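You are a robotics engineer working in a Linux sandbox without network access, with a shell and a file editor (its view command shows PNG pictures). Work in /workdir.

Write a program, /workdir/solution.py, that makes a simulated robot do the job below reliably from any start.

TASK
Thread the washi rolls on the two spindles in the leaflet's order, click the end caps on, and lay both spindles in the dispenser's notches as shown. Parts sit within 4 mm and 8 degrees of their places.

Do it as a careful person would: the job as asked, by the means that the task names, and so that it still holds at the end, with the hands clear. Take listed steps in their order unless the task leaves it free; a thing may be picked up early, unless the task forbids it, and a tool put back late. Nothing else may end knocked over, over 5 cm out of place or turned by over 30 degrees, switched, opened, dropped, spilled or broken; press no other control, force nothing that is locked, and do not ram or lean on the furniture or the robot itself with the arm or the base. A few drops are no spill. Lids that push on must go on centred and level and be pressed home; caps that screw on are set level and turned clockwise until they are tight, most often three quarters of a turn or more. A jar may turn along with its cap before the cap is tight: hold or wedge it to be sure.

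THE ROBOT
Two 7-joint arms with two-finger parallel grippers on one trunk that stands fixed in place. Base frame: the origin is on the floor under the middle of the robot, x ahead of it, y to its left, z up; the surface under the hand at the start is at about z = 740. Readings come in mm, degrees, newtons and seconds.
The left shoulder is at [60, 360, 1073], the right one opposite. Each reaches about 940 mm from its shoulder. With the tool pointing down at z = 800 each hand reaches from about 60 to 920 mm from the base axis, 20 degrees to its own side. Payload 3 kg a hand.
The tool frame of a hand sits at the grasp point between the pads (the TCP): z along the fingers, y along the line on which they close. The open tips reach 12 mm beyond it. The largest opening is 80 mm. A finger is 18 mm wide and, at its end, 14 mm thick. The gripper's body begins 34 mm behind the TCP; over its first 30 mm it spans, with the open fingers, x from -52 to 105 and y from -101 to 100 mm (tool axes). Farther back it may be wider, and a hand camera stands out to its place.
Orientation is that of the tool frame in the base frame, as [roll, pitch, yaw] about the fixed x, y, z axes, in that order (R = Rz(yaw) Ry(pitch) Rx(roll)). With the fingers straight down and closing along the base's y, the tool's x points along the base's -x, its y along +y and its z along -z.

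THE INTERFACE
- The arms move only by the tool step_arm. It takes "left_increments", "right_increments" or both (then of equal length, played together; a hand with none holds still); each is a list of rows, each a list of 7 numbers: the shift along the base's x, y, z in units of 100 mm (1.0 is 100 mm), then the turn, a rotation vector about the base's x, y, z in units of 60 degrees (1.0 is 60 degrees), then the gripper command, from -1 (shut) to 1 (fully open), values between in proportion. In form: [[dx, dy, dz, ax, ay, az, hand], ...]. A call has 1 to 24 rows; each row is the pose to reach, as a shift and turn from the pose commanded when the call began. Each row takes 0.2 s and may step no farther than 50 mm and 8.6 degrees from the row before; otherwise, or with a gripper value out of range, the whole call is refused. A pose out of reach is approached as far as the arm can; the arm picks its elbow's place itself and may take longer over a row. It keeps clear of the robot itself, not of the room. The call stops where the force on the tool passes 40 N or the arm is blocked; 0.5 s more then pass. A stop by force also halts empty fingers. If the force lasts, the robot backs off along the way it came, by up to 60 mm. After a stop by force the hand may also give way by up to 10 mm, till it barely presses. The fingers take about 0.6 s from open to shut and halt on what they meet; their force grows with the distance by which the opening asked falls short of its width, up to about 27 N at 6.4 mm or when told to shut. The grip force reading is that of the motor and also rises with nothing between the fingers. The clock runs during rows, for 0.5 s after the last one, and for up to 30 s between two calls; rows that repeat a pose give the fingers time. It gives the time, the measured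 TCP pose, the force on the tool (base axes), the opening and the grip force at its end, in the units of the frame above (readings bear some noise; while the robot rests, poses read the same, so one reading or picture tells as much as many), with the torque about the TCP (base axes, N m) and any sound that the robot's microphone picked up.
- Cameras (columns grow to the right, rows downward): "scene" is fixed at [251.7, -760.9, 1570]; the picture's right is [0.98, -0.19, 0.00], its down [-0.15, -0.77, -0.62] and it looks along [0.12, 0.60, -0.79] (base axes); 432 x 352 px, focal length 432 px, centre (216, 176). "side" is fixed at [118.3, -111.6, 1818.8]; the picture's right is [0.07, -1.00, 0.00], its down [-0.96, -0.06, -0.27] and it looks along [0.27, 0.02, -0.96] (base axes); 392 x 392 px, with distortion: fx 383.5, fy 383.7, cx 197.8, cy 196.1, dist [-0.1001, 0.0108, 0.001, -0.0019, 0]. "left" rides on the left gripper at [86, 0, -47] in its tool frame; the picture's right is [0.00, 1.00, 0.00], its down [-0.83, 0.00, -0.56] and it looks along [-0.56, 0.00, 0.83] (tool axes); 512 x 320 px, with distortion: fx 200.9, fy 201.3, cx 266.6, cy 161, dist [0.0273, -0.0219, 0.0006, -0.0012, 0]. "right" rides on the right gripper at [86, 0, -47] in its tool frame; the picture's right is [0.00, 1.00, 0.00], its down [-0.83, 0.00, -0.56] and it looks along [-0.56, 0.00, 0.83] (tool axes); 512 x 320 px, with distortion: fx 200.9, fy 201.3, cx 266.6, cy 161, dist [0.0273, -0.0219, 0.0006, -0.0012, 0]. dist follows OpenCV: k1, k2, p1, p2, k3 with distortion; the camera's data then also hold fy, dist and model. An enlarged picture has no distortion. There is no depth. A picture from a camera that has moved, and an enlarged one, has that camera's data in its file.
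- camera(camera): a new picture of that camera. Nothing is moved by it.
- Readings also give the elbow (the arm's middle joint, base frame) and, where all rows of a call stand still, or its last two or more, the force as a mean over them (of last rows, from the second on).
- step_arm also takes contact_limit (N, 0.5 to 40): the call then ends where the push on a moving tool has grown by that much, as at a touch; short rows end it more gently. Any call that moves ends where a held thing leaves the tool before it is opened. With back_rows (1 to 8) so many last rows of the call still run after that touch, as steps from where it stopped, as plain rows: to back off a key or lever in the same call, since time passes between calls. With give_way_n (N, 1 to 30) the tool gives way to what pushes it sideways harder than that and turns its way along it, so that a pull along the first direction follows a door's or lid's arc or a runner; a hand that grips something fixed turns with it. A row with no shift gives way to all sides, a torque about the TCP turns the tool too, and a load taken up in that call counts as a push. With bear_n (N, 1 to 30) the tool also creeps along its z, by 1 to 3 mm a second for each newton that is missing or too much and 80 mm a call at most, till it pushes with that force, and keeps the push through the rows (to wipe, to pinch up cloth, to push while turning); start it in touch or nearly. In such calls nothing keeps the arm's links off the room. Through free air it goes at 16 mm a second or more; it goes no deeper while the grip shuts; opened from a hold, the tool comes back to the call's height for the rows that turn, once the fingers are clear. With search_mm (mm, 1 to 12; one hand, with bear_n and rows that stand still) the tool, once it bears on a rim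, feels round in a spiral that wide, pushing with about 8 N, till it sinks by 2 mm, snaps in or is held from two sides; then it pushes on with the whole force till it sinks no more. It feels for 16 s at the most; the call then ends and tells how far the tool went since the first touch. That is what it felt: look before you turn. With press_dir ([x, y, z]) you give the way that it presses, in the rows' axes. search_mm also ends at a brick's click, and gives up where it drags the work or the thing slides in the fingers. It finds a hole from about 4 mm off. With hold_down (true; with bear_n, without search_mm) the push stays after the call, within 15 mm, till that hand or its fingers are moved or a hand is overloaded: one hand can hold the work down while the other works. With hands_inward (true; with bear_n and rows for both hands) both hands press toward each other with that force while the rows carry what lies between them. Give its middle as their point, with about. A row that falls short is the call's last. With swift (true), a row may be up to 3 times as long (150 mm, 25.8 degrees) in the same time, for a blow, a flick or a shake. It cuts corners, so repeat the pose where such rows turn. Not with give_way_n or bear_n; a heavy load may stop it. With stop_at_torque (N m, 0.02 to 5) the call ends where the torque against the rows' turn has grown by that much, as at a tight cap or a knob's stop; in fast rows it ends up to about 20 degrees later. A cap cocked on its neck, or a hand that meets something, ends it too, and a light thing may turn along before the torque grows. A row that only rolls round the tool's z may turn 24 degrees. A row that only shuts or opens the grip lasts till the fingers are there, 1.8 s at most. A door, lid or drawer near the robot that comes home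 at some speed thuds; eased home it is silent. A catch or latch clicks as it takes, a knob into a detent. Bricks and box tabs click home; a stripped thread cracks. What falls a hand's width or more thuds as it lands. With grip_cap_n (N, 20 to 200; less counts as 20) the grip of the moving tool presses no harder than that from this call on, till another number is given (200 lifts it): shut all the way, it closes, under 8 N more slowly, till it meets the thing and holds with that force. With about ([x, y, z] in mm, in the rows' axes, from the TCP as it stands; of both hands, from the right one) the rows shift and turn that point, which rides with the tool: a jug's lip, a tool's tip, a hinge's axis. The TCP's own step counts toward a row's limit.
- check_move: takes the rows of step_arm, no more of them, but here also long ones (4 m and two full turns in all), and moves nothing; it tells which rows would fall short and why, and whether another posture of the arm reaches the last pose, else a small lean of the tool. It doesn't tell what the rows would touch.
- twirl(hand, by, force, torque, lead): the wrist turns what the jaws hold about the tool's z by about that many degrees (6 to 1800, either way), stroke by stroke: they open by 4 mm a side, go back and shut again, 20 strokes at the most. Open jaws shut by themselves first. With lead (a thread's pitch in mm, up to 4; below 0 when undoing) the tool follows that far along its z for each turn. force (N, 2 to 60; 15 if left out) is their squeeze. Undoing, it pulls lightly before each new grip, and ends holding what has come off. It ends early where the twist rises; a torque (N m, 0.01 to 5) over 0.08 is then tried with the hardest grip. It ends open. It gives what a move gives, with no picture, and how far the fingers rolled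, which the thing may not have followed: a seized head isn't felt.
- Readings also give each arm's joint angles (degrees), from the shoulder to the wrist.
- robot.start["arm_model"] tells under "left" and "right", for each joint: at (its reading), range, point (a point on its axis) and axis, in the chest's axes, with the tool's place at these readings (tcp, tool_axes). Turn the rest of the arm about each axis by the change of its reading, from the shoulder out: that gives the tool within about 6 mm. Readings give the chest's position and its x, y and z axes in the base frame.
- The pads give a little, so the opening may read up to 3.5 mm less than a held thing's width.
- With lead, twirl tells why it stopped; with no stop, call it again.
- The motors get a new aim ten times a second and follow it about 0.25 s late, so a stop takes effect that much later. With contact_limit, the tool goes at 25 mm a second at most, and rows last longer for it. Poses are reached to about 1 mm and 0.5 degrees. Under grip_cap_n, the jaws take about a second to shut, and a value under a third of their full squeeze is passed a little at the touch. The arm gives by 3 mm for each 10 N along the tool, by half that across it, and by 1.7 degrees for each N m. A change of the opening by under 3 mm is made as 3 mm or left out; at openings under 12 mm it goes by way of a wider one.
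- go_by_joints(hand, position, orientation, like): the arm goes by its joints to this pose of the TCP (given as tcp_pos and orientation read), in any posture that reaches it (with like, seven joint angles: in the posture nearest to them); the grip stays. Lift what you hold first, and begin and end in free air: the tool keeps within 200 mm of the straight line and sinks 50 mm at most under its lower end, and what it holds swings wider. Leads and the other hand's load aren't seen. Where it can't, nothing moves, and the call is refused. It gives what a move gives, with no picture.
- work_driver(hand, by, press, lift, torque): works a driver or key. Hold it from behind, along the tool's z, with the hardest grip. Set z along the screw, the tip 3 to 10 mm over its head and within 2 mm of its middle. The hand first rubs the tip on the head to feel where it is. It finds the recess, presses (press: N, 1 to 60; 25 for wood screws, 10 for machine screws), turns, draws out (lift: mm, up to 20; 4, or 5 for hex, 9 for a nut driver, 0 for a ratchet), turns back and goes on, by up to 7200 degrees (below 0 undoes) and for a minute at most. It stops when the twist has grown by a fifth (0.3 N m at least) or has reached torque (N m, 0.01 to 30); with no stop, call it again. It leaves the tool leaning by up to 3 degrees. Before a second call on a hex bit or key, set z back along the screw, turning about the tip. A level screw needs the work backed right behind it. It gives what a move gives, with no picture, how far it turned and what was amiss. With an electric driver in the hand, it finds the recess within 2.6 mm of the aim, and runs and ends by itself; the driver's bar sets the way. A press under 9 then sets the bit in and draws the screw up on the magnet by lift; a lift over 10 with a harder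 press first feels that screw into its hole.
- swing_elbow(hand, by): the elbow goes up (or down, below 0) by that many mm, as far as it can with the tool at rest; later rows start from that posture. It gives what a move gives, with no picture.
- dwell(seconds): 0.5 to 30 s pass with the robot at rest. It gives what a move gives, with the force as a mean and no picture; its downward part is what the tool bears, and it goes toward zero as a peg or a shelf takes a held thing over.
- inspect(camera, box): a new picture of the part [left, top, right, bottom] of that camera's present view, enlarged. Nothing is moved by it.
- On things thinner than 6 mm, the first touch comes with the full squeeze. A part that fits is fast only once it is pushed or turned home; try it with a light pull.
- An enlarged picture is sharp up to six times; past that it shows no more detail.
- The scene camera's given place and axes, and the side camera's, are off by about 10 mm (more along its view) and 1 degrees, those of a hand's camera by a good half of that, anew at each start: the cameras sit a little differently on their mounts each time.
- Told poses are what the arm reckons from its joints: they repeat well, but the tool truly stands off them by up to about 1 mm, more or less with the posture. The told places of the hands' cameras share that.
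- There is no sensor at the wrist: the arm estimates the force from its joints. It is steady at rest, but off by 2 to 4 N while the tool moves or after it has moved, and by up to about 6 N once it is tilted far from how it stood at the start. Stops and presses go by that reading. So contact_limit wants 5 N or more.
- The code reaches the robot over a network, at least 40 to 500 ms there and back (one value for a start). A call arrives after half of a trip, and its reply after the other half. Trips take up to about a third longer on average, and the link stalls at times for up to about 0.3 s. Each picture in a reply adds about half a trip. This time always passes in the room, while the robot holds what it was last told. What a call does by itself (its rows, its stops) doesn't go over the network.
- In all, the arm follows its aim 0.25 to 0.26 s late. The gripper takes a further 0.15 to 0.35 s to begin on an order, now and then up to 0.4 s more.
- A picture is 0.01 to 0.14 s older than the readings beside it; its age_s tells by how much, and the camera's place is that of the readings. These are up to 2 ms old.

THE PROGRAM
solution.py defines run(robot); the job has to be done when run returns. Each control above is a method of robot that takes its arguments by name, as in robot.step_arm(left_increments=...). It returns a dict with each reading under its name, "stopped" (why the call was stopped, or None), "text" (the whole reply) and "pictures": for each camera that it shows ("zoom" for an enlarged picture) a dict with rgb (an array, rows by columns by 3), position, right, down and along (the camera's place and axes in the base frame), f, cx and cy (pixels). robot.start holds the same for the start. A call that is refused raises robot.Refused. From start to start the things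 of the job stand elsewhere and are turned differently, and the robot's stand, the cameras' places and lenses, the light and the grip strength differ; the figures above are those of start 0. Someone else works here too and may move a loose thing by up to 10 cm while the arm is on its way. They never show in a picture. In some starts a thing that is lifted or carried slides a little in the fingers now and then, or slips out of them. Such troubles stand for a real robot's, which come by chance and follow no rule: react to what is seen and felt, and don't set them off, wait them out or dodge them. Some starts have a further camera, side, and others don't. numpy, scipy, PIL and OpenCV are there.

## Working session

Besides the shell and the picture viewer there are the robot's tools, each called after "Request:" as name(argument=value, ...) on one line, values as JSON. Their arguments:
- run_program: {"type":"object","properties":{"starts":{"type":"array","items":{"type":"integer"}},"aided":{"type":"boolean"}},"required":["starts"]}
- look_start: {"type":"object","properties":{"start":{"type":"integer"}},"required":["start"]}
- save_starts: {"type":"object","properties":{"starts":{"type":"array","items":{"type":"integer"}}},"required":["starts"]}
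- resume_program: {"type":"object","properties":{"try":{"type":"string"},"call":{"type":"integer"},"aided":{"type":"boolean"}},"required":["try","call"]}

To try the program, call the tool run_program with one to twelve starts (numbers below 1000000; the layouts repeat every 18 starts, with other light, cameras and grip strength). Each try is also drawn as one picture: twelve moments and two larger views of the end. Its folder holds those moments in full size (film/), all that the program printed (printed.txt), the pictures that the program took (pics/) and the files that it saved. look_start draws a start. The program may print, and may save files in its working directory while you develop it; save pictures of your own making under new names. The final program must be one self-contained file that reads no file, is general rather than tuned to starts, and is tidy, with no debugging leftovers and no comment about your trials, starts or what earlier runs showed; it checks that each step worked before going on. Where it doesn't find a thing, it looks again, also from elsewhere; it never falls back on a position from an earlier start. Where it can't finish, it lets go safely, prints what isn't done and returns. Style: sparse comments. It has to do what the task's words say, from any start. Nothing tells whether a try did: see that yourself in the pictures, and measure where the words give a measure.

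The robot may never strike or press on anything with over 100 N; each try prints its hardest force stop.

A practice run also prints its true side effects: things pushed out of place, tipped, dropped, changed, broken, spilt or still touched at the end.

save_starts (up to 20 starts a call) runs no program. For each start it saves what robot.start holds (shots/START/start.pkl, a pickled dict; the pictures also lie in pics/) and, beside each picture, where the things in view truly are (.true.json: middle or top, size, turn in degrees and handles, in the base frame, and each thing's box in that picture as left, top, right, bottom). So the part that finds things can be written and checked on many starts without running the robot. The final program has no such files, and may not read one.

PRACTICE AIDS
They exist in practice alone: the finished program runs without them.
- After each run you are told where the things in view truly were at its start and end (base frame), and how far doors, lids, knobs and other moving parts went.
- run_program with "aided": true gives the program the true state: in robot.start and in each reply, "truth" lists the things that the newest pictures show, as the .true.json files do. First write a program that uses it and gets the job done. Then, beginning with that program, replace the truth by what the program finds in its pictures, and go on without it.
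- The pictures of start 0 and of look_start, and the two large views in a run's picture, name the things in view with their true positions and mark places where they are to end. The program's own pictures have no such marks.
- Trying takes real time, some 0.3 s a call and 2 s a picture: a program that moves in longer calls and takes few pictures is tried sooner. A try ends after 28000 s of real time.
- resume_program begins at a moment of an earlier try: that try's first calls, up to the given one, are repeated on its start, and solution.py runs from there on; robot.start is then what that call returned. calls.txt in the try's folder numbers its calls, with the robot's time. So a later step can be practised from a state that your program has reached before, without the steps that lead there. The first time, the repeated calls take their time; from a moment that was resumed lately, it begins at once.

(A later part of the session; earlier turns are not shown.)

```bash
cd /workdir; cat dev/p6_find.py
```

```text
# ---------------------------------------------------------------- finding things

MAT_HALF, MAT_THICK, TABLE = np.array([155.0, 420.0]), 9.0, 740.0
MAT_CORNERS = [(x * MAT_HALF[0], y * MAT_HALF[1], 0) for x, y in ((-1, -1), (-1, 1), (1, 1), (1, -1))]
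MAT = Blocks([((*-MAT_HALF, -MAT_THICK), (*MAT_HALF, 0))], list(zip(MAT_CORNERS, np.roll(MAT_CORNERS, -1, 0))), 15)
LEAFLET_HALF, LEAFLET_SLOPE = 210.0, 1.37
LEAFLET_RIM = [(x, side * LEAFLET_HALF, x * LEAFLET_SLOPE) for x, side in ((80, -1), (0, -1), (0, 1), (80, 1))]
LEAFLET = Blocks([((0, -LEAFLET_HALF, -2), (80, LEAFLET_HALF, -1))], list(zip(LEAFLET_RIM, LEAFLET_RIM[1:])), 8)


class Plan:
    """A level grid of points round a pose, on which pictures are laid out as seen from above."""

    def __init__(self, frame, half, cell):
        self.frame, self.cell = frame, cell
        x, y = (np.arange(-h, h + 1e-6, cell) for h in half)
        self.local = np.stack(np.broadcast_arrays(x[:, None], y[None], 0.0), -1)
        self.points = frame(self.local)

    def lay(self, view, height, image=None):
        uv = view.project(self.points + height * UP)
        return view.sample(uv, image), view.sample(uv, view.free) > 0.99

    def kernel(self, radius):
        n = int(np.ceil(radius / self.cell))
        return np.meshgrid(*[np.arange(-n, n + 1) * self.cell] * 2, indexing="ij")

    def peaks(self, score, apart, least):
        size = 2 * int(apart / self.cell) + 1
        top = (score >= cv2.dilate(score, np.ones((size, size), np.uint8))) & (score > least)
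        return sorted(zip(score[top].tolist(), self.points[top]), key=lambda t: -t[0])


def blur(image, kernel):
    kernel = (kernel / kernel.sum()).astype(np.float32)
    return cv2.filter2D(image.astype(np.float32), -1, kernel, borderType=cv2.BORDER_CONSTANT)


def warmth(rgb):
    return (rgb[..., 0] - rgb[..., 2]) / (rgb[..., 0] + rgb[..., 2] + 20)


def find_rectangle(plan, field, half, yaws, border):
    """The place and yaw where the field is highest inside a rectangle and lowest round it, and how clearly (0 to 1)."""
    x, y = plan.kernel(norm(half) + border)
    best = (-9, None)
    for yaw in yaws:
        out = (abs(np.stack([x, y], -1) @ rot_z(yaw)[:2, :2]) - half).max(-1)
        core, rim, surround = out < -border, (out > -border) & (out < 0), (out > 0) & (out < border)
        score = blur(field, core) + blur(field, rim) - 2 * blur(field, surround)
        i = np.unravel_index(score.argmax(), score.shape)
        best = max(best, (score[i] / 4, Pose(plan.points[i], plan.frame.R @ rot_z(yaw))), key=lambda t: t[0])
    return best[1], float(best[0])


def coolness(plan, views, least):
    """-1 where the pictures show the wooden table, 1 where they show something well over least less warm."""
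    cool, seen = np.zeros((2, *plan.points.shape[:2]))
    for view in views:
        warm, ok = plan.lay(view, 0, warmth(view.smooth))
        if ok.sum() > 500:
            wood = np.percentile(warm[ok], 80)
            cool, seen = cool + ok * np.clip((wood - warm - least) / (0.7 * least), -1, 1), seen + ok
    return cool / np.maximum(seen, 1)


def find_mat(views):
    """The blue-grey board on the wooden table."""
    plan = Plan(Pose([600, 0, TABLE + MAT_THICK]), (450, 800), 6.0)
    return find_rectangle(plan, coolness(plan, views, 0.17), MAT_HALF, np.arange(-15, 15.1, 1.5), 40)


def find_leaflet(views, mat):
    """The middle of the foot of the leaflet, which leans back behind the board, and how clearly it is seen."""
    plan = Plan(mat * Pose([MAT_HALF[0] + 125, 0, -MAT_THICK]), (120, 480), 4.0)
    band, _ = find_rectangle(plan, coolness(plan, views, 0.12), (20, LEAFLET_HALF), np.arange(-16, 16.1, 1), 16)
    return fit(views, LEAFLET, band * Pose([-20, 0, 0]), (10, 20, 0.01, 0.01, 0.01, 2), (12, 6, 3))


def wood_hull(plan, views, height):
    """1 where every view shows wood at that height, -1 where one doesn't, 0 where too few reach."""
    hull, seen = 1, np.zeros(plan.points.shape[:2])
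    on_mat = (abs(plan.local[..., :2]) < MAT_HALF).all(-1)
    for view in views:
        warm, ok = plan.lay(view, height, warmth(view.smooth))
        if (ok & on_mat).sum() > 300:
            wood = np.clip((warm - np.percentile(warm[ok & on_mat], 30) - 0.14) / 0.08, -1, 1)
            hull, seen = np.minimum(hull, np.where(ok, wood, 1)), seen + ok
    return np.where(seen >= 2, hull, np.minimum(hull, 0))


def find_dispenser(views, mat):
    """Poses that the dispenser may have."""
    plan = Plan(mat, MAT_HALF + 60, 3.0)
    hull = wood_hull(plan, views, 6) * (abs(plan.local[..., :2]) < MAT_HALF - 6).all(-1)
    pose, _ = find_rectangle(plan, hull, DISPENSER_HALF, np.arange(0, 180, 4), 15)
    poses = [pose * Pose(R=rot_z(yaw)) for yaw in (0, 180)]
    corners = [Pose([x, y, 0]) for x in (-17, 17) for y in (-17, 17)]
    return poses + [pose * Pose(R=rot_z(yaw)) * corner for yaw in (90, 270) for corner in corners]


def find_spindles(views, mat):
    """Poses that a bare, upright spindle may have."""
    plan, score = Plan(mat, MAT_HALF + 130, 2.0), 0
    for radius, height in ((20, 17), (14, 91), (5, 116)):
        fields, seen = zip(*(edge_field(plan, view, height) for view in views))
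        score = score + circle_score(plan, sum(fields) / (sum(seen) + 0.7), radius) / 3
    wood = (wood_hull(plan, views, 30) > 0) & (wood_hull(plan, views, 70) > 0)
    return [Pose(p) for _, p in plan.peaks((score * wood).astype(np.float32), 20, 0.1)[:6]]


def edge_field(plan, view, height):
    """Twice the direction of the picture's edges at that height as a complex number, and where the picture reaches."""
    image, seen = plan.lay(view, height)
    image = np.sqrt(image + 8)
    slope = sum(k * cv2.Sobel(image, cv2.CV_32F, *d, scale=1 / 8 / plan.cell) for k, d in ((1, (0, 1)), (1j, (1, 0))))
    seen = cv2.erode(seen.astype(np.uint8), np.ones((3, 3), np.uint8))
    return seen * (slope ** 2).sum(2) / ((abs(slope) ** 2).sum(2) + 0.09), seen


def circle_score(plan, field, radius):
    x, y = plan.kernel(radius + 4)
    ring = np.exp(-0.5 * ((np.hypot(x, y) - radius) / 0.9) ** 2)
    kernel = ring * np.exp(2j * np.arctan2(y, x)) / ring.sum()
    return sum(cv2.filter2D(np.float32(part(field)), -1, np.float32(part(kernel))) for part in (np.real, np.imag))


def find_discs(view, ground, half=MAT_HALF + 130):
    """Where rolls, caps or sockets seem to lie on level ground, the clearest first."""
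    plan = Plan(ground, half, 1.5)
    ring = functools.partial(circle_score, plan, edge_field(plan, view, 13)[0])
    return plan.peaks(np.maximum(ring(22) + ring(15.7), ring(19.5) + ring(5.4)) / 2, 20, 0.36)


def propped(point, eye):
    """Poses of a flat part with one edge up on another, which from eye looks as if it lay at the point."""
    raised = point + 7.5 * (eye - point) / (eye - point)[2]
    return [along(raised - 5 * heading(a), UP + 0.36 * heading(a)) for a in range(0, 360, 45)]


def strangeness(view, mat, leaflet, known, dark):
    """1 where a picture shows something that isn't known, below 0 at bare table, board or dispenser, else 0.

    What is merely darker may be a shadow, and counts only in the search for a dark thing."""
    def pixels(points):
        return view.project(points).round().astype(np.int32)

    labels = np.zeros((view.height, view.width), np.uint8)
    for label, rim in ((1, mat(MAT.points * [1.4, 1.36, 0] + [39, 0, -MAT_THICK])), (0, leaflet), (2, mat(MAT.points))):
        cv2.fillPoly(labels, [pixels(rim)], label)
    near = cv2.dilate((labels == 2).astype(np.uint8), np.ones((31, 31), np.uint8)) > 0
    for shape, pose in sorted(known, key=lambda t: t[0] is not DISPENSER):
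        for piece in shape.pieces:
            cv2.fillConvexPoly(labels, cv2.convexHull(pixels(pose(piece))), 3 * (shape is DISPENSER))
    labels[(cv2.morphologyEx(labels, cv2.MORPH_GRADIENT, np.ones((4, 4), np.uint8)) > 0) | (view.free < 1)] = 0
    shade, field = np.log(view.smooth + 10), np.zeros(labels.shape, np.float32)
    limits = {1: (0.16, 0.16, 0.16, 0.4, 0.45), 2: (0.14, 0.14, 0.14, 0.4, 0.6), 3: (0.5, 0.22, 0.1, 0.8, 2)}
    for label, (warmer, cooler, greener, lighter, darker) in limits.items():
        if (near & (labels == label)).any():
            change = shade[labels == label] - np.median(shade[near & (labels == label)], 0)
            warm, green, light = (change @ axis for axis in ([0.71, 0, -0.71], [-0.41, 0.82, -0.41], [1 / 3] * 3))
            tint = np.hypot(warm / np.where(warm > 0, warmer, cooler), green / greener)
            odd = np.max([tint, light / lighter, np.minimum(-light / darker, 1 + dark)], 0)
            field[labels == label] = np.clip(3 * (odd - 1), -0.5 if label == 3 else -1, 1)
    return field


def covered(views, fields, points):
    return np.mean([view.sample(view.project(points), field) for view, field in zip(views, fields)], 0)


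def find_fallen(views, fields, shape, places, sway=1.0):
    """The pose, about one of the places, in which a shape best covers what is strange in the pictures, and how well.

    With a small sway, its axis stays nearly level."""
    merit, random = functools.partial(covered, views, fields), np.random.default_rng(len(views))
    body = np.vstack([shape.filling[:30], shape.skin[::2]]) - shape.middle
    middles = places[np.argsort(-merit(places[None])[0])[:200].repeat(10)]
    angles = random.uniform([90 - 90 * sway, 0], [90 + 90 * sway, 360], (len(middles), 2))
    turns = Rotation.from_euler("yz", angles, degrees=True)
    for spread in np.geomspace(10, 0.7, 12):
        middles = middles + random.normal(0, spread, middles.shape)
        turns = Rotation.from_rotvec(random.normal(0, spread / shape.size, middles.shape) * [sway, sway, 1]) * turns
        points = body @ turns.inv().as_matrix()
        middles[:, 2] = np.maximum(middles[:, 2], TABLE + 3 - points[..., 2].min(1))
        scores = merit(middles[:, None] + points).mean(1)
        best = np.argsort(-scores)[:200].repeat(10)
        middles, turns = middles[best], turns[best]
    axis = turns[0].apply(UP)
    return along(middles[0] - axis * shape.length / 2, axis), scores.max()


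def calibrate(mount, views, roll):
    """Corrects a camera's mount so that all its views of one roll agree. Gives the roll and the misfit (mm)."""
    face, level, error = UP * ROLL.length, TABLE + MAT_THICK + ROLL.length, np.inf
    for reaches in ((12, 8, 5, 3, 1.5, 0.8), (4, 2, 1, 0.8), (1.5, 0.8)):
        sights = []
        for view in views:
            discs = find_discs(view, roll) if reaches[0] > 5 else []
            near = [roll.moved(p - roll.p) for _, p in discs if norm(p - roll.p) < 25]
            pose, score = fit([view], ROLL, (near + [roll])[0], (10, 10, 10, 4, 4, 1), reaches)
            if score > 0.45:
                sights.append((view, view.camera.inv()(pose(face)), pose.axis))
        if len(sights) < 5:
            return roll, np.inf

        def errors(x):
            gaps = []
            for view, sight, _ in sights:
                gap = sight - (view.told * Pose().nudged(x[:6])).inv()(x[6:])
                gaps.append(gap - 0.85 * unit(sight) * (gap @ unit(sight)))
            return np.r_[np.concatenate(gaps), x[:3] / 60, x[3:6] / 6, np.tanh((x[8] - level) / 3)]

        best = least_squares(errors, np.r_[np.zeros(6), roll(face)])
        mount[0] = Pose().nudged(best.x[:6])
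        axis = unit(np.mean([s[2] for s in sights], 0))
        roll, error = along(best.x[6:] - ROLL.length * axis, axis), abs(best.fun[:-7]).max()
    return roll, error


def face_colour(view, pose, radius, height, others=()):
    """The middling colour along a circle on a part's upper face."""
    points = pose(circle(radius, height, 60))
    uv = view.project(points)
    uv = uv[view.holds(uv) & ~view.hidden(points, others)]
    return np.median(view.sample(uv, view.rgb), 0) if len(uv) > 4 else np.ones(3)


def cap_whiteness(views, shape, pose):
    """How white a full spindle is where its cap should be."""
    return sum(face_colour(view, pose, CAP.radius + 0.3, SHOULDER + 4, [(shape, pose)]).min() for view in views)


def tape_misfits(view, pose, others=()):
    """How far a roll's colour, beside its white core, is from each of the kit's."""
    def tone(share):
        return np.r_[np.subtract(share, min(share)) / (np.ptp(share) + 0.1), 0.8 * max(share)]

    tape, core = (face_colour(view, pose, radius, ROLL.length, others) for radius in (19.3, 15.75))
    core = core + (25 if core.min() > 250 else 1)  # a burnt-out core is brighter than it reads
    return {name: norm(tone(tape / core) - tone(share)) for name, share in TAPES.items()}
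```

```bash
cd /workdir; cat dev/p8_job.py
```

```text
# ---------------------------------------------------------------- looking round

class Scout:
    """Moves the hands through the free air over the table, and finds the parts with their cameras."""
    LOOKOUTS = (((0, 200, 0), (-40, 330, 0), (70, 90, 0), (-70, 40, 0)),
                ((90, 320, -45), (-130, 220, 45), (120, 170, 50), (20, 40, -55), (-60, 420, 20), (-190, 90, 0)))
    SIGHTS = ((95, 30, 200, 0), (95, -10, 300, 0), (40, 10, 200, 0), (20, 20, 280, 0.75),
              (-20, 20, 280, -0.75), (-40, -10, 200, 0), (-95, 30, 300, 0), (-95, 0, 200, 0))

    def __init__(self, robot):
        self.rig = Rig(robot)
        self.hands = self.rig.hands
        mat, score = find_mat([View(robot.start["pictures"][name]) for name in ("scene", "left", "right")])
        self.room, self.sure, self.unreached = Room(mat), score > 0.25, []

    def cross(self, hand, goal):
        """Over everything to a pose. A change of lean swings the elbow out, so it is made in short stages."""
        def aloft(pose):
            return hand.arm.drawn_in(self.room.raised(pose, body))

        body = hand.body()
        hand.rise(self.room.raised(hand.aim, body).p[2])
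        path = [aloft(pose) for pose in hand.route(aloft(goal))]
        stride = 4 if angle(path[0].axis, path[-1].axis) > 35 else len(path)
        for i in range(1, len(path), stride):
            if stopped := hand.follow(path[i:i + stride]):
                raise Trouble(f"the {hand.name} hand stopped on its way: {stopped}")
            hand.lift_elbow(4 if self.room.to_wall(hand.reading("elbow")[None]) < 220 else 15)

    def park(self, hand):
        if not hand.parked:
            self.cross(hand, self.room.berth(hand.side))
            hand.straighten()
            hand.parked = True

    def fly(self, hand, goal):
        """To a pose, or as near above it as is clear of everything, with the other hand out of the way."""
        self.park(self.hands[hand is self.hands[0]])
        if hand.part is None and hand.elbow_lean > 22:
            self.park(hand)
        self.cross(hand, goal)

    def visit(self, hand, point, distance, sides, pitches=(30, 20, 10, 0, -10), aside=0.0):
        """Takes the camera to where it sees the point, if it can get there."""
        for pose in hand.viewpoints(point, distance, sides, pitches, self.room.mat.p[2] + 150, aside):
            if any(norm(pose.offset(other)) < 8 for other in self.unreached):
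                continue
            if self.room.clearance(pose(hand.body()), []) > 20 and hand.arm.strain(pose, self.room) < 8:
                self.unreached.append(pose)
                self.fly(hand, pose)
                self.unreached.pop()
                return True
        return False

    def close_ups(self, points):
        """Enlarged pictures of a place from two sides, taken as they are asked for."""
        middle, count = points.mean(0), 0
        hands = sorted(self.hands, key=lambda hand: norm(middle - hand.arm.shoulder) + 150 * hand.parked)
        for hand, turned in itertools.product(hands, (55, -55, 0)):
            sides = [hand.inward(middle) + turned * k for k in (1, 1.5, 0.5)]
            if count < 2 and self.visit(hand, middle, 200, sides, (10, 0, 20, -10, 30)):
                if view := hand.zoom(points, 22):
                    count += 1
                    yield view

    def lookouts(self, hands):
        return [(hand, self.room.mat([x, y * hand.side, 0]), 180 + lean * hand.side)
                for places in self.LOOKOUTS for hand in hands for x, y, lean in places]

    def find_board(self):
        views = []
        for hand, y in itertools.product(self.hands, (300, 100)):
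            self.cross(hand, Pose([560, y * hand.side, 1100], tool_down(180, 20)))
            views.append(hand.picture())
            self.cross(hand, Pose([560, 330 * hand.side, 1100], tool_down(180)))
        self.room.mat, score = find_mat(views + [View(self.rig.call("camera", camera="scene")["pictures"]["scene"])])
        if score < 0.2:
            raise Trouble("the board wasn't found")

    def calibrate(self, hand):
        """Finds the camera's mount from a roll seen from many sides. Gives the board's height and a wide picture."""
        mat = self.room.mat
        for _, point, side in self.lookouts([hand]):
            if not self.visit(hand, point, 330, [side]):
                continue
            wide = hand.picture()
            discs = [p for score, p in find_discs(wide, mat) if score > 0.45]
            discs.sort(key=lambda p: norm(p - point) + 300 * (abs(mat.inv()(p)[:2]) > MAT_HALF - 40).any())
            for p in discs[:5]:
                if not (first := hand.zoom(p, 45)):
                    continue
                roll, score = fit([first], ROLL, Pose(p), (10, 10, 10, 4, 4, 1), (8, 5, 3, 1.5, 0.8))
                if score > 0.55:
                    views, inward = [first], hand.inward(p)
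                    for turned, pitch, distance, aside in self.SIGHTS:
                        pitches = sorted((30, 20, 10, 0, -10), key=lambda other: abs(other - pitch))
                        if self.visit(hand, p, distance, [inward + turned, inward + 0.6 * turned], pitches, aside):
                            views.append(hand.zoom(p + 8 * UP, 45))
                    roll, error = calibrate(hand.mount, [view for view in views if view], roll)
                    if error < 0.8 and angle(roll.axis, UP) < 5:
                        return roll.p[2], wide
                    break
        raise Trouble(f"the {hand.name} camera couldn't be calibrated")

    def review(self, hand, *spared):
        """Takes a wide picture and forgets the place of whatever is no longer there."""
        view, room = hand.picture(), self.room
        for part in room.parts:
            if part.pose and part.alarms < 3 and part not in (*room.sockets, *spared):
                others = room.others(part)
                if absent(view, part.rough, part.pose, others) and (zoom := hand.zoom(part.pose(part.shape.skin), 14)):
                    if fit([zoom], part.rough, part.pose, (8, 8, 4, 4, 4, 4), (8, 5, 3, 1.5, 0.8), others)[1] < 0.3:
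                        part.alarms += 1
                        room.forget(part)
        return view

    def confirm(self, hand, shape, pose, others, slack):
        """Where a part is seen near a pose, from here or from elsewhere; None if it isn't."""
        here = [hand.zoom(pose(shape.skin), 14)] if hand else []
        for view in itertools.chain(filter(None, here), self.close_ups(pose(shape.skin))):
            seen, score = fit([view], shape, pose, (2, 2, 2, 2, 2, 2), (3, 2, 1, 0.8), others)
            if score > 0.4 and norm(seen(shape.middle) - pose(shape.middle)) < slack:
                return seen
        return None

    def identify(self, hand, point):
        """Zooms in on something round and notes which part it is."""
        room, reaches = self.room, (8, 5, 3, 1.5, 0.8)
        view, others = hand.zoom(point + 8 * UP, 42), room.others()
        if not view:
            return

        def settle(shape):
            level = best_fit([view], shape, room.rests(point), reaches, others)
            if shape is SOCKET or not 0.25 < level[1] < 0.6:
                return level
            leaning = best_fit([view], shape, propped(level[0].p, view.camera.p), reaches, others, enough=0.75)
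            return leaning if leaning[1] > max(0.55, level[1] + 0.1) else level

        pose, score = settle(ROLL)
        if score > 0.5:
            misfits = tape_misfits(view, pose, others)
            kind = [room.rolls[min(misfits, key=misfits.get)]]
        else:
            blue = face_colour(view, Pose(point), 12, 11)[2] / np.median(view.rgb[..., 2])
            kind = room.caps if blue > 1.15 else room.sockets if blue < 0.75 else []
            pose, score = settle(kind[0].shape) if kind else (None, 0)
        kind = [part for part in kind if part in room.parts and (part.pose is None or part not in room.sockets)]
        if kind and score > 0.5:
            min(kind, key=lambda part: norm(part.pose.p - point) if part.pose else 0).pose = pose

    def find_wood(self, views):
        room, reaches = self.room, (12, 8, 5, 3, 1.5)

        def settle(part, poses, reaches):
            p = poses[0].p
            near = sorted(views, key=lambda view: -view.scale(p) * view.holds(view.project(p), 20))[:4]
            pose, score = best_fit(near, part.shape, poses, reaches, room.others(), enough=0.6)
            if score > 0.45:
                part.pose = pose

        if room.dispenser.pose is None:
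            settle(room.dispenser, find_dispenser(views, room.mat), reaches)
        if room.dispenser.pose is None and room.dispenser.former:
            settle(room.dispenser, [room.dispenser.former], reaches)
        if any(not part.count for part in room.missing(room.spindles)):
            for pose in find_spindles(views, room.mat):
                lost = [part for part in room.missing(room.spindles) if not part.count]
                if lost and gap(pose([UP * 30]), room.slabs()) > 10:
                    nearest = min(lost, key=lambda part: 0 if part.last is None else norm(part.last - pose.p))
                    settle(nearest, [pose], reaches[2:])

    def recover(self, part, views, tried):
        """Looks for a part that may lie any way up, or on other things."""
        room, shape, others, random = self.room, part.rough, self.room.others(), np.random.default_rng(len(views))
        places = room.mat(random.uniform([-215, -570, 0], [250, 570, 110], (350000, 3)))
        places = places[norm((places - part.last)[:, :2], axis=1) < 60 * len(views)]
        for other in tried:
            places = places[norm(places - other, axis=1) > 35]
        strange = functools.partial(strangeness, mat=room.mat, leaflet=room.leaflet_rim(), known=others,
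                                    dark=part is room.rolls["black"])
        guess, merit = find_fallen(views, [strange(view) for view in views], shape, places[:32000])
        if merit < 0.15:
            return
        tried.append(guess(shape.middle))
        if not (zooms := list(self.close_ups(guess(shape.skin)))):
            return
        fields, near = [strange(view) for view in zooms], random.normal(tried[-1], 12, (300, 3))
        guesses = [find_fallen(zooms, fields, shape, near, sway)[0] for sway in (0.1, 1)] + [guess]
        leans = [unit(heading(a) + rise * UP) for rise in (2.2, 0.7, 0) for a in range(0, 360, 60)] if part.flat else []
        lines = [(q(shape.middle), sign * q.axis) for q in guesses for sign in (1, -1)]
        lines += [(tried[-1], axis) for axis in (UP, *leans)]
        starts = [along(middle + axis * (z - shape.length / 2), axis) for z in (0, 7, -7) for middle, axis in lines]
        pose, score = best_fit(zooms, shape, starts, (10, 6, 4, 2, 1, 0.8), others, (8, 8, 8, 15, 15, 15), 0.7)
        if part.count > 5:
            pose = max(pose, flipped(shape, pose), key=functools.partial(cap_whiteness, zooms, shape))
            pose, score = best_fit(zooms, shape, [pose], (4, 2, 1, 0.8), others)
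        if score > 0.45 and room.bears(pose(shape.skin)) and covered(zooms, fields, pose(shape.filling)).mean() > -0.2:
            if shape is ROLL:
                view = max(zooms, key=lambda view: abs(unit(view.camera.p - pose.p) @ pose.axis))
                facing = pose if (view.camera.p - pose.p) @ pose.axis > 0 else flipped(shape, pose)
                lost = [colour for colour, roll in room.rolls.items() if roll in room.missing()]
                part = room.rolls[min(lost, key=tape_misfits(view, facing, others).get)]
            part.pose = flipped(shape, pose) if part.flat and pose.axis[2] < 0 else pose

    def check_goals(self, checked):
        """A missing part that was last near where it should go may have got there, or be caught above it."""
        for part in self.room.missing():
            if part.goal and part.goal[0].pose and part not in checked:
                checked.append(part)
                base, place = part.goal
                goal, shape = base.pose * place, part.rough
                if norm((goal(shape.middle) - part.last)[:2]) < 115:
                    top = max(20, base.shape.skin[:, 2].max() - place.p[2] + 4)
                    starts, others = [goal.moved(z * UP) for z in np.arange(0, top, 6)], self.room.others()
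                    zooms = list(self.close_ups(np.vstack([starts[0](shape.skin), starts[-1](shape.skin)])))
                    pose, score = best_fit(zooms, shape, starts, (5, 3, 1.5, 0.8), others, (4, 4, 3, 8, 8, 8), 0.65)
                    part.pose = pose if score > 0.5 else None

    def search(self):
        """Looks from place after place until every part's pose is known."""
        room, views, tried, checked = self.room, [], [], []
        self.check_goals(checked)
        lookouts = self.lookouts(self.hands)
        if lasts := [part.last for part in room.missing() if part.last is not None]:
            lookouts.sort(key=lambda t: norm((t[1] - lasts[0])[:2]) + 0.2 * norm(t[0].arm.shoulder - lasts[0]))
        for hand, point, side in lookouts:
            if not room.missing():
                break
            if not self.visit(hand, point, 330, [side]):
                continue
            views.append(self.review(hand))
            for p in room.discs(views[-1]):
                self.identify(hand, p)
            if len(views) >= 3:
                self.find_wood(views)
                self.check_goals(checked)
                for part in room.missing():
                    if part.pose is None and part.last is not None and part is not room.dispenser:
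                        self.recover(part, views, tried)
        if room.missing():
            raise Trouble("not found: " + ", ".join(part.name for part in room.missing()))
        return views

    def survey(self):
        if not self.sure:
            self.find_board()
        heights, views = zip(*(self.calibrate(hand) for hand in self.hands[::-1]))
        mat, level = find_mat(views)[0], (20, 20, 0.01, 0.01, 0.01, 2)
        mat.p[2] = np.mean(heights)
        self.room.mat = fit(views, MAT, mat, level, (10, 5, 2))[0]
        views = [*views, *self.search()]
        self.room.mat = fit(views, MAT, self.room.mat, level, (10, 5, 2))[0]
        leaflet, score = find_leaflet(views, self.room.mat)
        if score > 0.45:
            self.room.leaflet, self.room.leaflet_half = self.room.mat.inv() * leaflet, LEAFLET_HALF

    def measure(self, hand, part):
        """Takes a part's pose anew from close by. Gives the picture, unless the part is hidden in it."""
        others = self.room.others(part) + ([(hand.part.shape, hand.load)] if hand.part else [])
        view, reaches = hand.zoom(part.pose(part.shape.skin), 10), (4, 2, 1, 0.8)
        pose, score = best_fit([view], part.shape, [part.pose], reaches, others) if view else (None, 0)
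        if part in self.room.sockets:
            part.pose = pose if score > 0.5 and norm(pose.p - part.pose.p) < 4 else part.pose
< truncated lines 267-286 >
...load, R = hand.load, hand.pose.R
        view = hand.zoom(load(hand.part.shape.skin), 12)
        grasp = Pose(hand.pose.p)
        starts = [grasp.nudged(np.r_[R @ [x, 0, z], tilt * R[:, 1]]) * grasp.inv() * load
                  for tilt in (0, 12, -12, 25, -25) for x, z in ((0, 0), (0, 6), (6, 0), (-6, 0), (0, -6))]
        starts += [load.moved(-slip * UP) for slip in (12, 18, 24)]
        others, sigma = self.room.others(), (4, 4, 4, 7, 7, 7)
        pose, score = best_fit([view], hand.part.shape, starts, (4, 2, 1, 0.8), others, sigma, 0.58)
        if score < 0.3:
            raise Trouble(f"the {hand.part.name} can't be made out in the fingers")
        hand.seat = hand.pose.inv() * pose


# ---------------------------------------------------------------- the job

class Job(Scout):
    def __init__(self, robot):
        super().__init__(robot)
        self.planner = Planner(self.room, self.hands)

    def lower(self, hand, pose, early=0):
        """Down to a pose; a touch is borne only on the last millimetres (early)."""
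        if stopped := hand.feel(pose):
            if norm(hand.pose.p - pose.p) > early:
                self.planner.failed.append(pose)
                raise Trouble(f"the {hand.name} hand met something on its way down: {stopped}")
            hand.move(hand.aim.moved(1.5 * UP))

    def take(self, part, way):
        _, hand, tool, held, width, opening = way
        part.pose, seat, hand.opening = held, tool.inv() * held, opening
        self.fly(hand, tool.moved(40 * UP))
        self.review(hand, part)
        if self.room.missing():
            raise Trouble("something has been moved")
        slabs, planned = self.room.slabs(part), tool
        self.planner.failed.append(planned)
        for height in (22, 0):
            view = self.measure(hand, part)
            if height and angle(part.pose.axis, held.axis) > 12:
                raise Trouble(f"the {part.name} leans and needs another grip")
            tool = self.planner.clear_of_ground(part.pose * seat.inv(), opening, slabs)
            if self.room.clearance(tool(hand.body()), slabs) < 1:
                raise Trouble(f"there is no room at the {part.name}")
            if height and view and part.level_roll:
                misfits = tape_misfits(view, part.pose, self.room.others(part))
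                if self.room.rolls[min(misfits, key=misfits.get)] is not part:
                    part.lose()
                    raise Trouble(f"this isn't the {part.name}")
            self.lower(hand, tool.moved(height * UP), 0 if height else 10)
        hand.grip(0)
        pose = part.pose
        part.lose()
        if not width - 5 < hand.width < width + 3:
            raise Trouble(f"the fingers missed the {part.name}")
        self.planner.failed.remove(planned)
        hand.part, hand.seat, hand.span = part, hand.pose.inv() * pose, width
        self.lift(hand, slabs)

    def lift(self, hand, slabs):
        """Raises what was just taken, first drawing it away from anything that it would brush on its way up."""
        body, load = hand.aim(hand.body()), hand.load(hand.part.shape.skin)
        tall = [slab for slab in slabs if slab[2] + slab[-1] > load[:, 2].max()]
        if hand.part.flat and load[:, 2].min() < self.room.mat.p[2] + 4 and gap(load, tall) < 4:
            shifts = [2 * UP + distance * heading(way) for distance in (0, 3, 6) for way in range(0, 360, 30)]
            shift = max(shifts, key=lambda s: min(gap(body + s, tall), 4) + min(gap(body + s, slabs), 1) - norm(s) / 10)
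            hand.move(hand.aim.moved(shift), 3)
        hand.move(hand.aim.moved(20 * UP), 10)

    def release(self, hand):
        part, pose = hand.part, hand.load
        hand.part, part.pose = None, pose
        hand.grip(hand.span + 10)
        hand.move(hand.aim.moved(20 * UP), 10)
        hand.rise(self.room.raised(hand.aim, hand.body()).p[2])

    def set_down(self, hand, spot):
        part = hand.part
        tool = self.planner.put(hand, part, hand.seat, hand.span, spot)[1]
        if tool is None:
            raise Trouble(f"the {part.name} can't be set down there")
        self.fly(hand, tool)
        with contextlib.suppress(Trouble):
            self.measure_load(hand)
        self.lower(hand, hand.placing(spot.moved(12 * UP)), 25)
        hand.feel(hand.placing(spot.moved(-3 * UP)), 6, 2)
        self.release(hand)
        if part.flat and angle(spot.axis, UP) > 5:
            part.lose()

    def shift(self, part, target, base, worth):
        way, spot = self.planner.relay(part, target, base, worth)
        if way:
            self.take(part, way)
            self.set_down(way.hand, spot)
            self.search()
        return way

    def make_room(self, part):
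        """Moves aside a loose thing that is in the fingers' way, or else draws the part into the open."""
        room, skin = self.room, part.pose(part.shape.skin)
        gaps = {other: gap(skin, other.shape.slabs(other.pose)) for other in room.loose() if other is not part}
        near = [other for other in sorted(gaps, key=gaps.get) if gaps[other] < 25]
        shifted = any(self.shift(other, other.pose, None, 80) for other in near)
        if not shifted and skin[:, 2].max() < room.mat.p[2] + 70:
            self.drag(part)
        part.lose()

    def drag(self, part):
        if plan := self.planner.drag(part):
            hand, hand.opening, tool, shift = plan
            hooked, planned = part.level_roll, part.pose.p
            self.fly(hand, tool)
            self.measure(hand, part)
            tool = tool.moved(part.pose.p - planned)
            part.lose()
            self.lower(hand, tool.moved((0 if hooked else 4) * UP), 4)
            if hooked:
                hand.feel(hand.aim.moved(shift + 4.5 * unit(shift)), 9, 6)
                hand.move(hand.aim.moved(-4.5 * unit(shift)))
            else:
                hand.play([hand.aim] * 6, bear_n=6, press_dir=[0, 0, -1])
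                hand.move(hand.aim.moved(shift), 4, bear_n=6, press_dir=[0, 0, -1])
            part.last = part.last + shift
            hand.move(hand.aim.moved(20 * UP), 10)
            hand.rise(self.room.raised(hand.aim, hand.body()).p[2])

    def fetch(self, part, target, base):
        """Picks a part up in a grip that suits the target, by way of a stop on the board if there is no good one."""
        way = self.planner.move(part, part.pose, target, base)
        if way.cost > 25:
            self.shift(part, target, base, min(way.cost - 8, 80))
            way = self.planner.move(part, part.pose, target, base)
        if way.cost == np.inf:
            self.make_room(part)
            raise Trouble(f"the {part.name} is out of reach")
        self.take(part, way)
        return way.hand

    def insert(self, part, base, place, entry, slack):
        """Brings a part to a place in the base's frame, straight down from entry (mm) above it, and lets go."""
        hand = self.fetch(part, base.pose * place, base)
        tool = self.planner.put(hand, part, hand.seat, hand.span, base.pose * place, base)[1]
        if tool is None:
            raise Trouble(f"the {part.name} is badly held")
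        self.fly(hand, tool.moved((entry + 12) * UP))
        for _ in range(4):
            for _ in range(2):
                self.measure_load(hand)
                self.measure(hand, base)
                self.lower(hand, hand.placing((base.pose * place).moved(entry * UP)))
            target = base.pose * place
            hand.feel(hand.placing(target.moved(-1.5 * UP)), 7, 4)
            with contextlib.suppress(Trouble):
                self.measure_load(hand)
            if (hand.load(part.shape.middle) - target(part.shape.middle))[2] < slack:
                self.release(hand)
                return hand
            hand.move(hand.placing(target.moved(entry * UP)), 8)
        raise Trouble(f"the {part.name} didn't go in")

    def bring(self, part, base, place, entry, slack, fall=0):
        """Sees to it that a part is at a place in the base's frame; it is let go fall (mm) above it."""
        part.goal, hand = (base, place), None
        if not part.sits(base.pose * place, slack + 1):
            hand = self.insert(part, base, place.moved(fall * UP), entry - fall, slack)
        if base is self.room.dispenser and hand:
            self.measure(hand, base)
        part.lose()
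        part.pose = self.confirm(hand, part.rough, base.pose * place, self.room.others(), slack + 0.5)
        if part.pose is None:
            raise Trouble(f"the {part.name} isn't seen in its place")

    def clear_dispenser(self):
        """Slides the dispenser a little aside where the rolls couldn't pass it on a spindle."""
        room, dispenser = self.room, self.room.dispenser

        def tight():
            return gap(np.array([socket.pose.p for socket in room.sockets]), DISPENSER.slabs(dispenser.pose)) < 26

        if tight() and (plan := self.planner.slide()):
            shift, hand, tool = plan
            hand.opening, grip = 24.0, dispenser.pose.inv() * tool
            self.fly(hand, tool)
            self.measure(hand, dispenser)
            self.lower(hand, dispenser.pose * grip)
            hand.grip(0)
            start = hand.pose.p
            hand.feel(hand.aim.moved(shift), 15, 3)
            dispenser.pose = dispenser.pose.moved((hand.pose.p - start) * [1, 1, 0])
            hand.grip(24)
            hand.rise(room.raised(hand.aim, hand.body()).p[2])
            self.measure(hand, dispenser)
            if tight():
                raise Trouble("the dispenser is still too near a socket")

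    def clear_sockets(self):
        """Moves aside what couldn't be gripped once the spindles stand in the sockets."""
        room, standins = self.room, [Part("stand-in", loaded(5)) for _ in ORDER]
        for standin, socket in zip(standins, room.sockets):
            standin.pose = socket.pose
        for part in room.loose():
            if (distance := min(norm(part.pose.p - socket.pose.p) for socket in room.sockets)) < 130:
                room.parts += standins
                cost = self.planner.move(part, part.pose, part.pose).cost
                del room.parts[-len(standins):]
                if cost > 24 or distance < 48:
                    self.shift(part, part.pose, None, 80)

    def stand(self, spindle):
        if not spindle.sits(spindle.socket.pose):
            self.bring(spindle, spindle.socket, Pose(), 15, 3)

    def add(self, spindle, part):
        self.room.parts.remove(part)
        spindle.count += 1
        spindle.shape = loaded(spindle.count)

    def thread(self, spindle, roll):
        self.stand(spindle)
        rest = FLANGE_TOP + ROLL.length * spindle.count
        self.bring(roll, spindle, Pose(UP * rest), 121 - rest, 3.5, max(77 - rest, 3))
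        self.add(spindle, roll)

    def cap(self, spindle):
        room = self.room
        if spindle.count < 6:
            self.stand(spindle)
            top = spindle.pose(UP * SHOULDER)
            cap = min((cap for cap in room.loose() if cap.shape is CAP), key=lambda cap: norm(cap.pose.p - top))
            self.bring(cap, spindle, Pose(UP * SHOULDER), 26, 5)
            self.add(spindle, cap)
        for force in (26, 34, 38):
            if "snap" in self.rig.sounds:
                break
            cost, *plan = self.planner.press(spindle)
            if cost == np.inf:
                raise Trouble("the cap is out of reach")
            hand, tool = plan
            hand.opening, grip = 16.0, spindle.pose.inv() * tool
            self.fly(hand, tool)
            self.measure(hand, spindle)
            self.lower(hand, spindle.pose * grip)
            hand.feel((spindle.pose * grip).moved(-24 * UP), force, 2)
            hand.move(spindle.pose * grip, 8)
        if "snap" not in self.rig.sounds:
            raise Trouble("the cap didn't click")
        self.rig.sounds = ""

    def lay(self, spindle, notch):
        self.bring(spindle, self.room.dispenser, along(np.array(notch) - [BALANCE, 0, 0], [1, 0, 0]), 37, 3)

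    def let_go(self):
        """Empties both hands and lifts them clear."""
        for hand in self.hands:
            if part := hand.part:
                for spot in self.planner.spots(part, hand.load, hand.pose.p):
                    if hand.part and self.planner.put(hand, part, hand.seat, hand.span, spot)[0] < 25:
                        self.set_down(hand, spot)
            if hand.part:
                hand.feel(hand.aim.moved(UP * (TABLE - hand.pose(hand.body())[:, 2].min())), 6)
                self.release(hand)
                part.lose()
            if not hand.parked:
                hand.grip(max(hand.opening, hand.width + 10))
                hand.rise(self.room.raised(hand.aim, hand.body()).p[2])

    def attempt(self, step, *arguments):
        """Does a step. Whatever goes wrong, the hands are emptied and the parts found again before it is repeated."""
        for tries in range(10):
            try:
                if tries:
                    self.let_go()
                if step != self.survey:
                    self.search()
                return step(*arguments)
            except Exception as trouble:
                print(trouble)
        raise Trouble("too many tries")

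    def steps(self):
        room = self.room
        middle = np.mean([room.rolls[colour].pose.p for colour in ORDER[0]], 0)
        sockets = sorted(room.sockets, key=lambda socket: norm(socket.pose.p - middle))
        spindles = sorted(room.spindles, key=lambda spindle: spindle.pose.p @ (sockets[1].pose.p - sockets[0].pose.p))
        steps = [("making room at the dispenser", self.clear_dispenser), ("clearing the sockets", self.clear_sockets)]
        for spindle, socket in zip(spindles, sockets):
            spindle.socket = socket
            steps.append(("standing a spindle in its socket", self.stand, spindle))
        for spindle, colours in zip(spindles, ORDER):
            steps += [(f"threading the {colour} roll", self.thread, spindle, room.rolls[colour]) for colour in colours]
        steps += [(f"capping the {row} spindle", self.cap, spindle) for spindle, row in zip(spindles, ROWS)]
        for spindle, notch, row in zip(spindles, NOTCHES, ROWS):
            steps.append((f"laying the {row} spindle", self.lay, spindle, notch))
        return steps + [("checking the front spindle", self.lay, spindles[0], NOTCHES[0])]


def run(robot):
    job, steps = Job(robot), [("the whole job",)]
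    try:
        job.attempt(job.survey)
        steps = job.steps()
        while steps:
            job.attempt(*steps[0][1:])
            steps.pop(0)
    except Trouble as trouble:
        print(f"Stopped: {trouble}. Not done: {'; '.join(step[0] for step in steps)}.")
    try:
        job.let_go()
        for hand in job.hands:
            job.park(hand)
    except Exception as trouble:
        print(f"The hands couldn't be parked: {trouble}")
```

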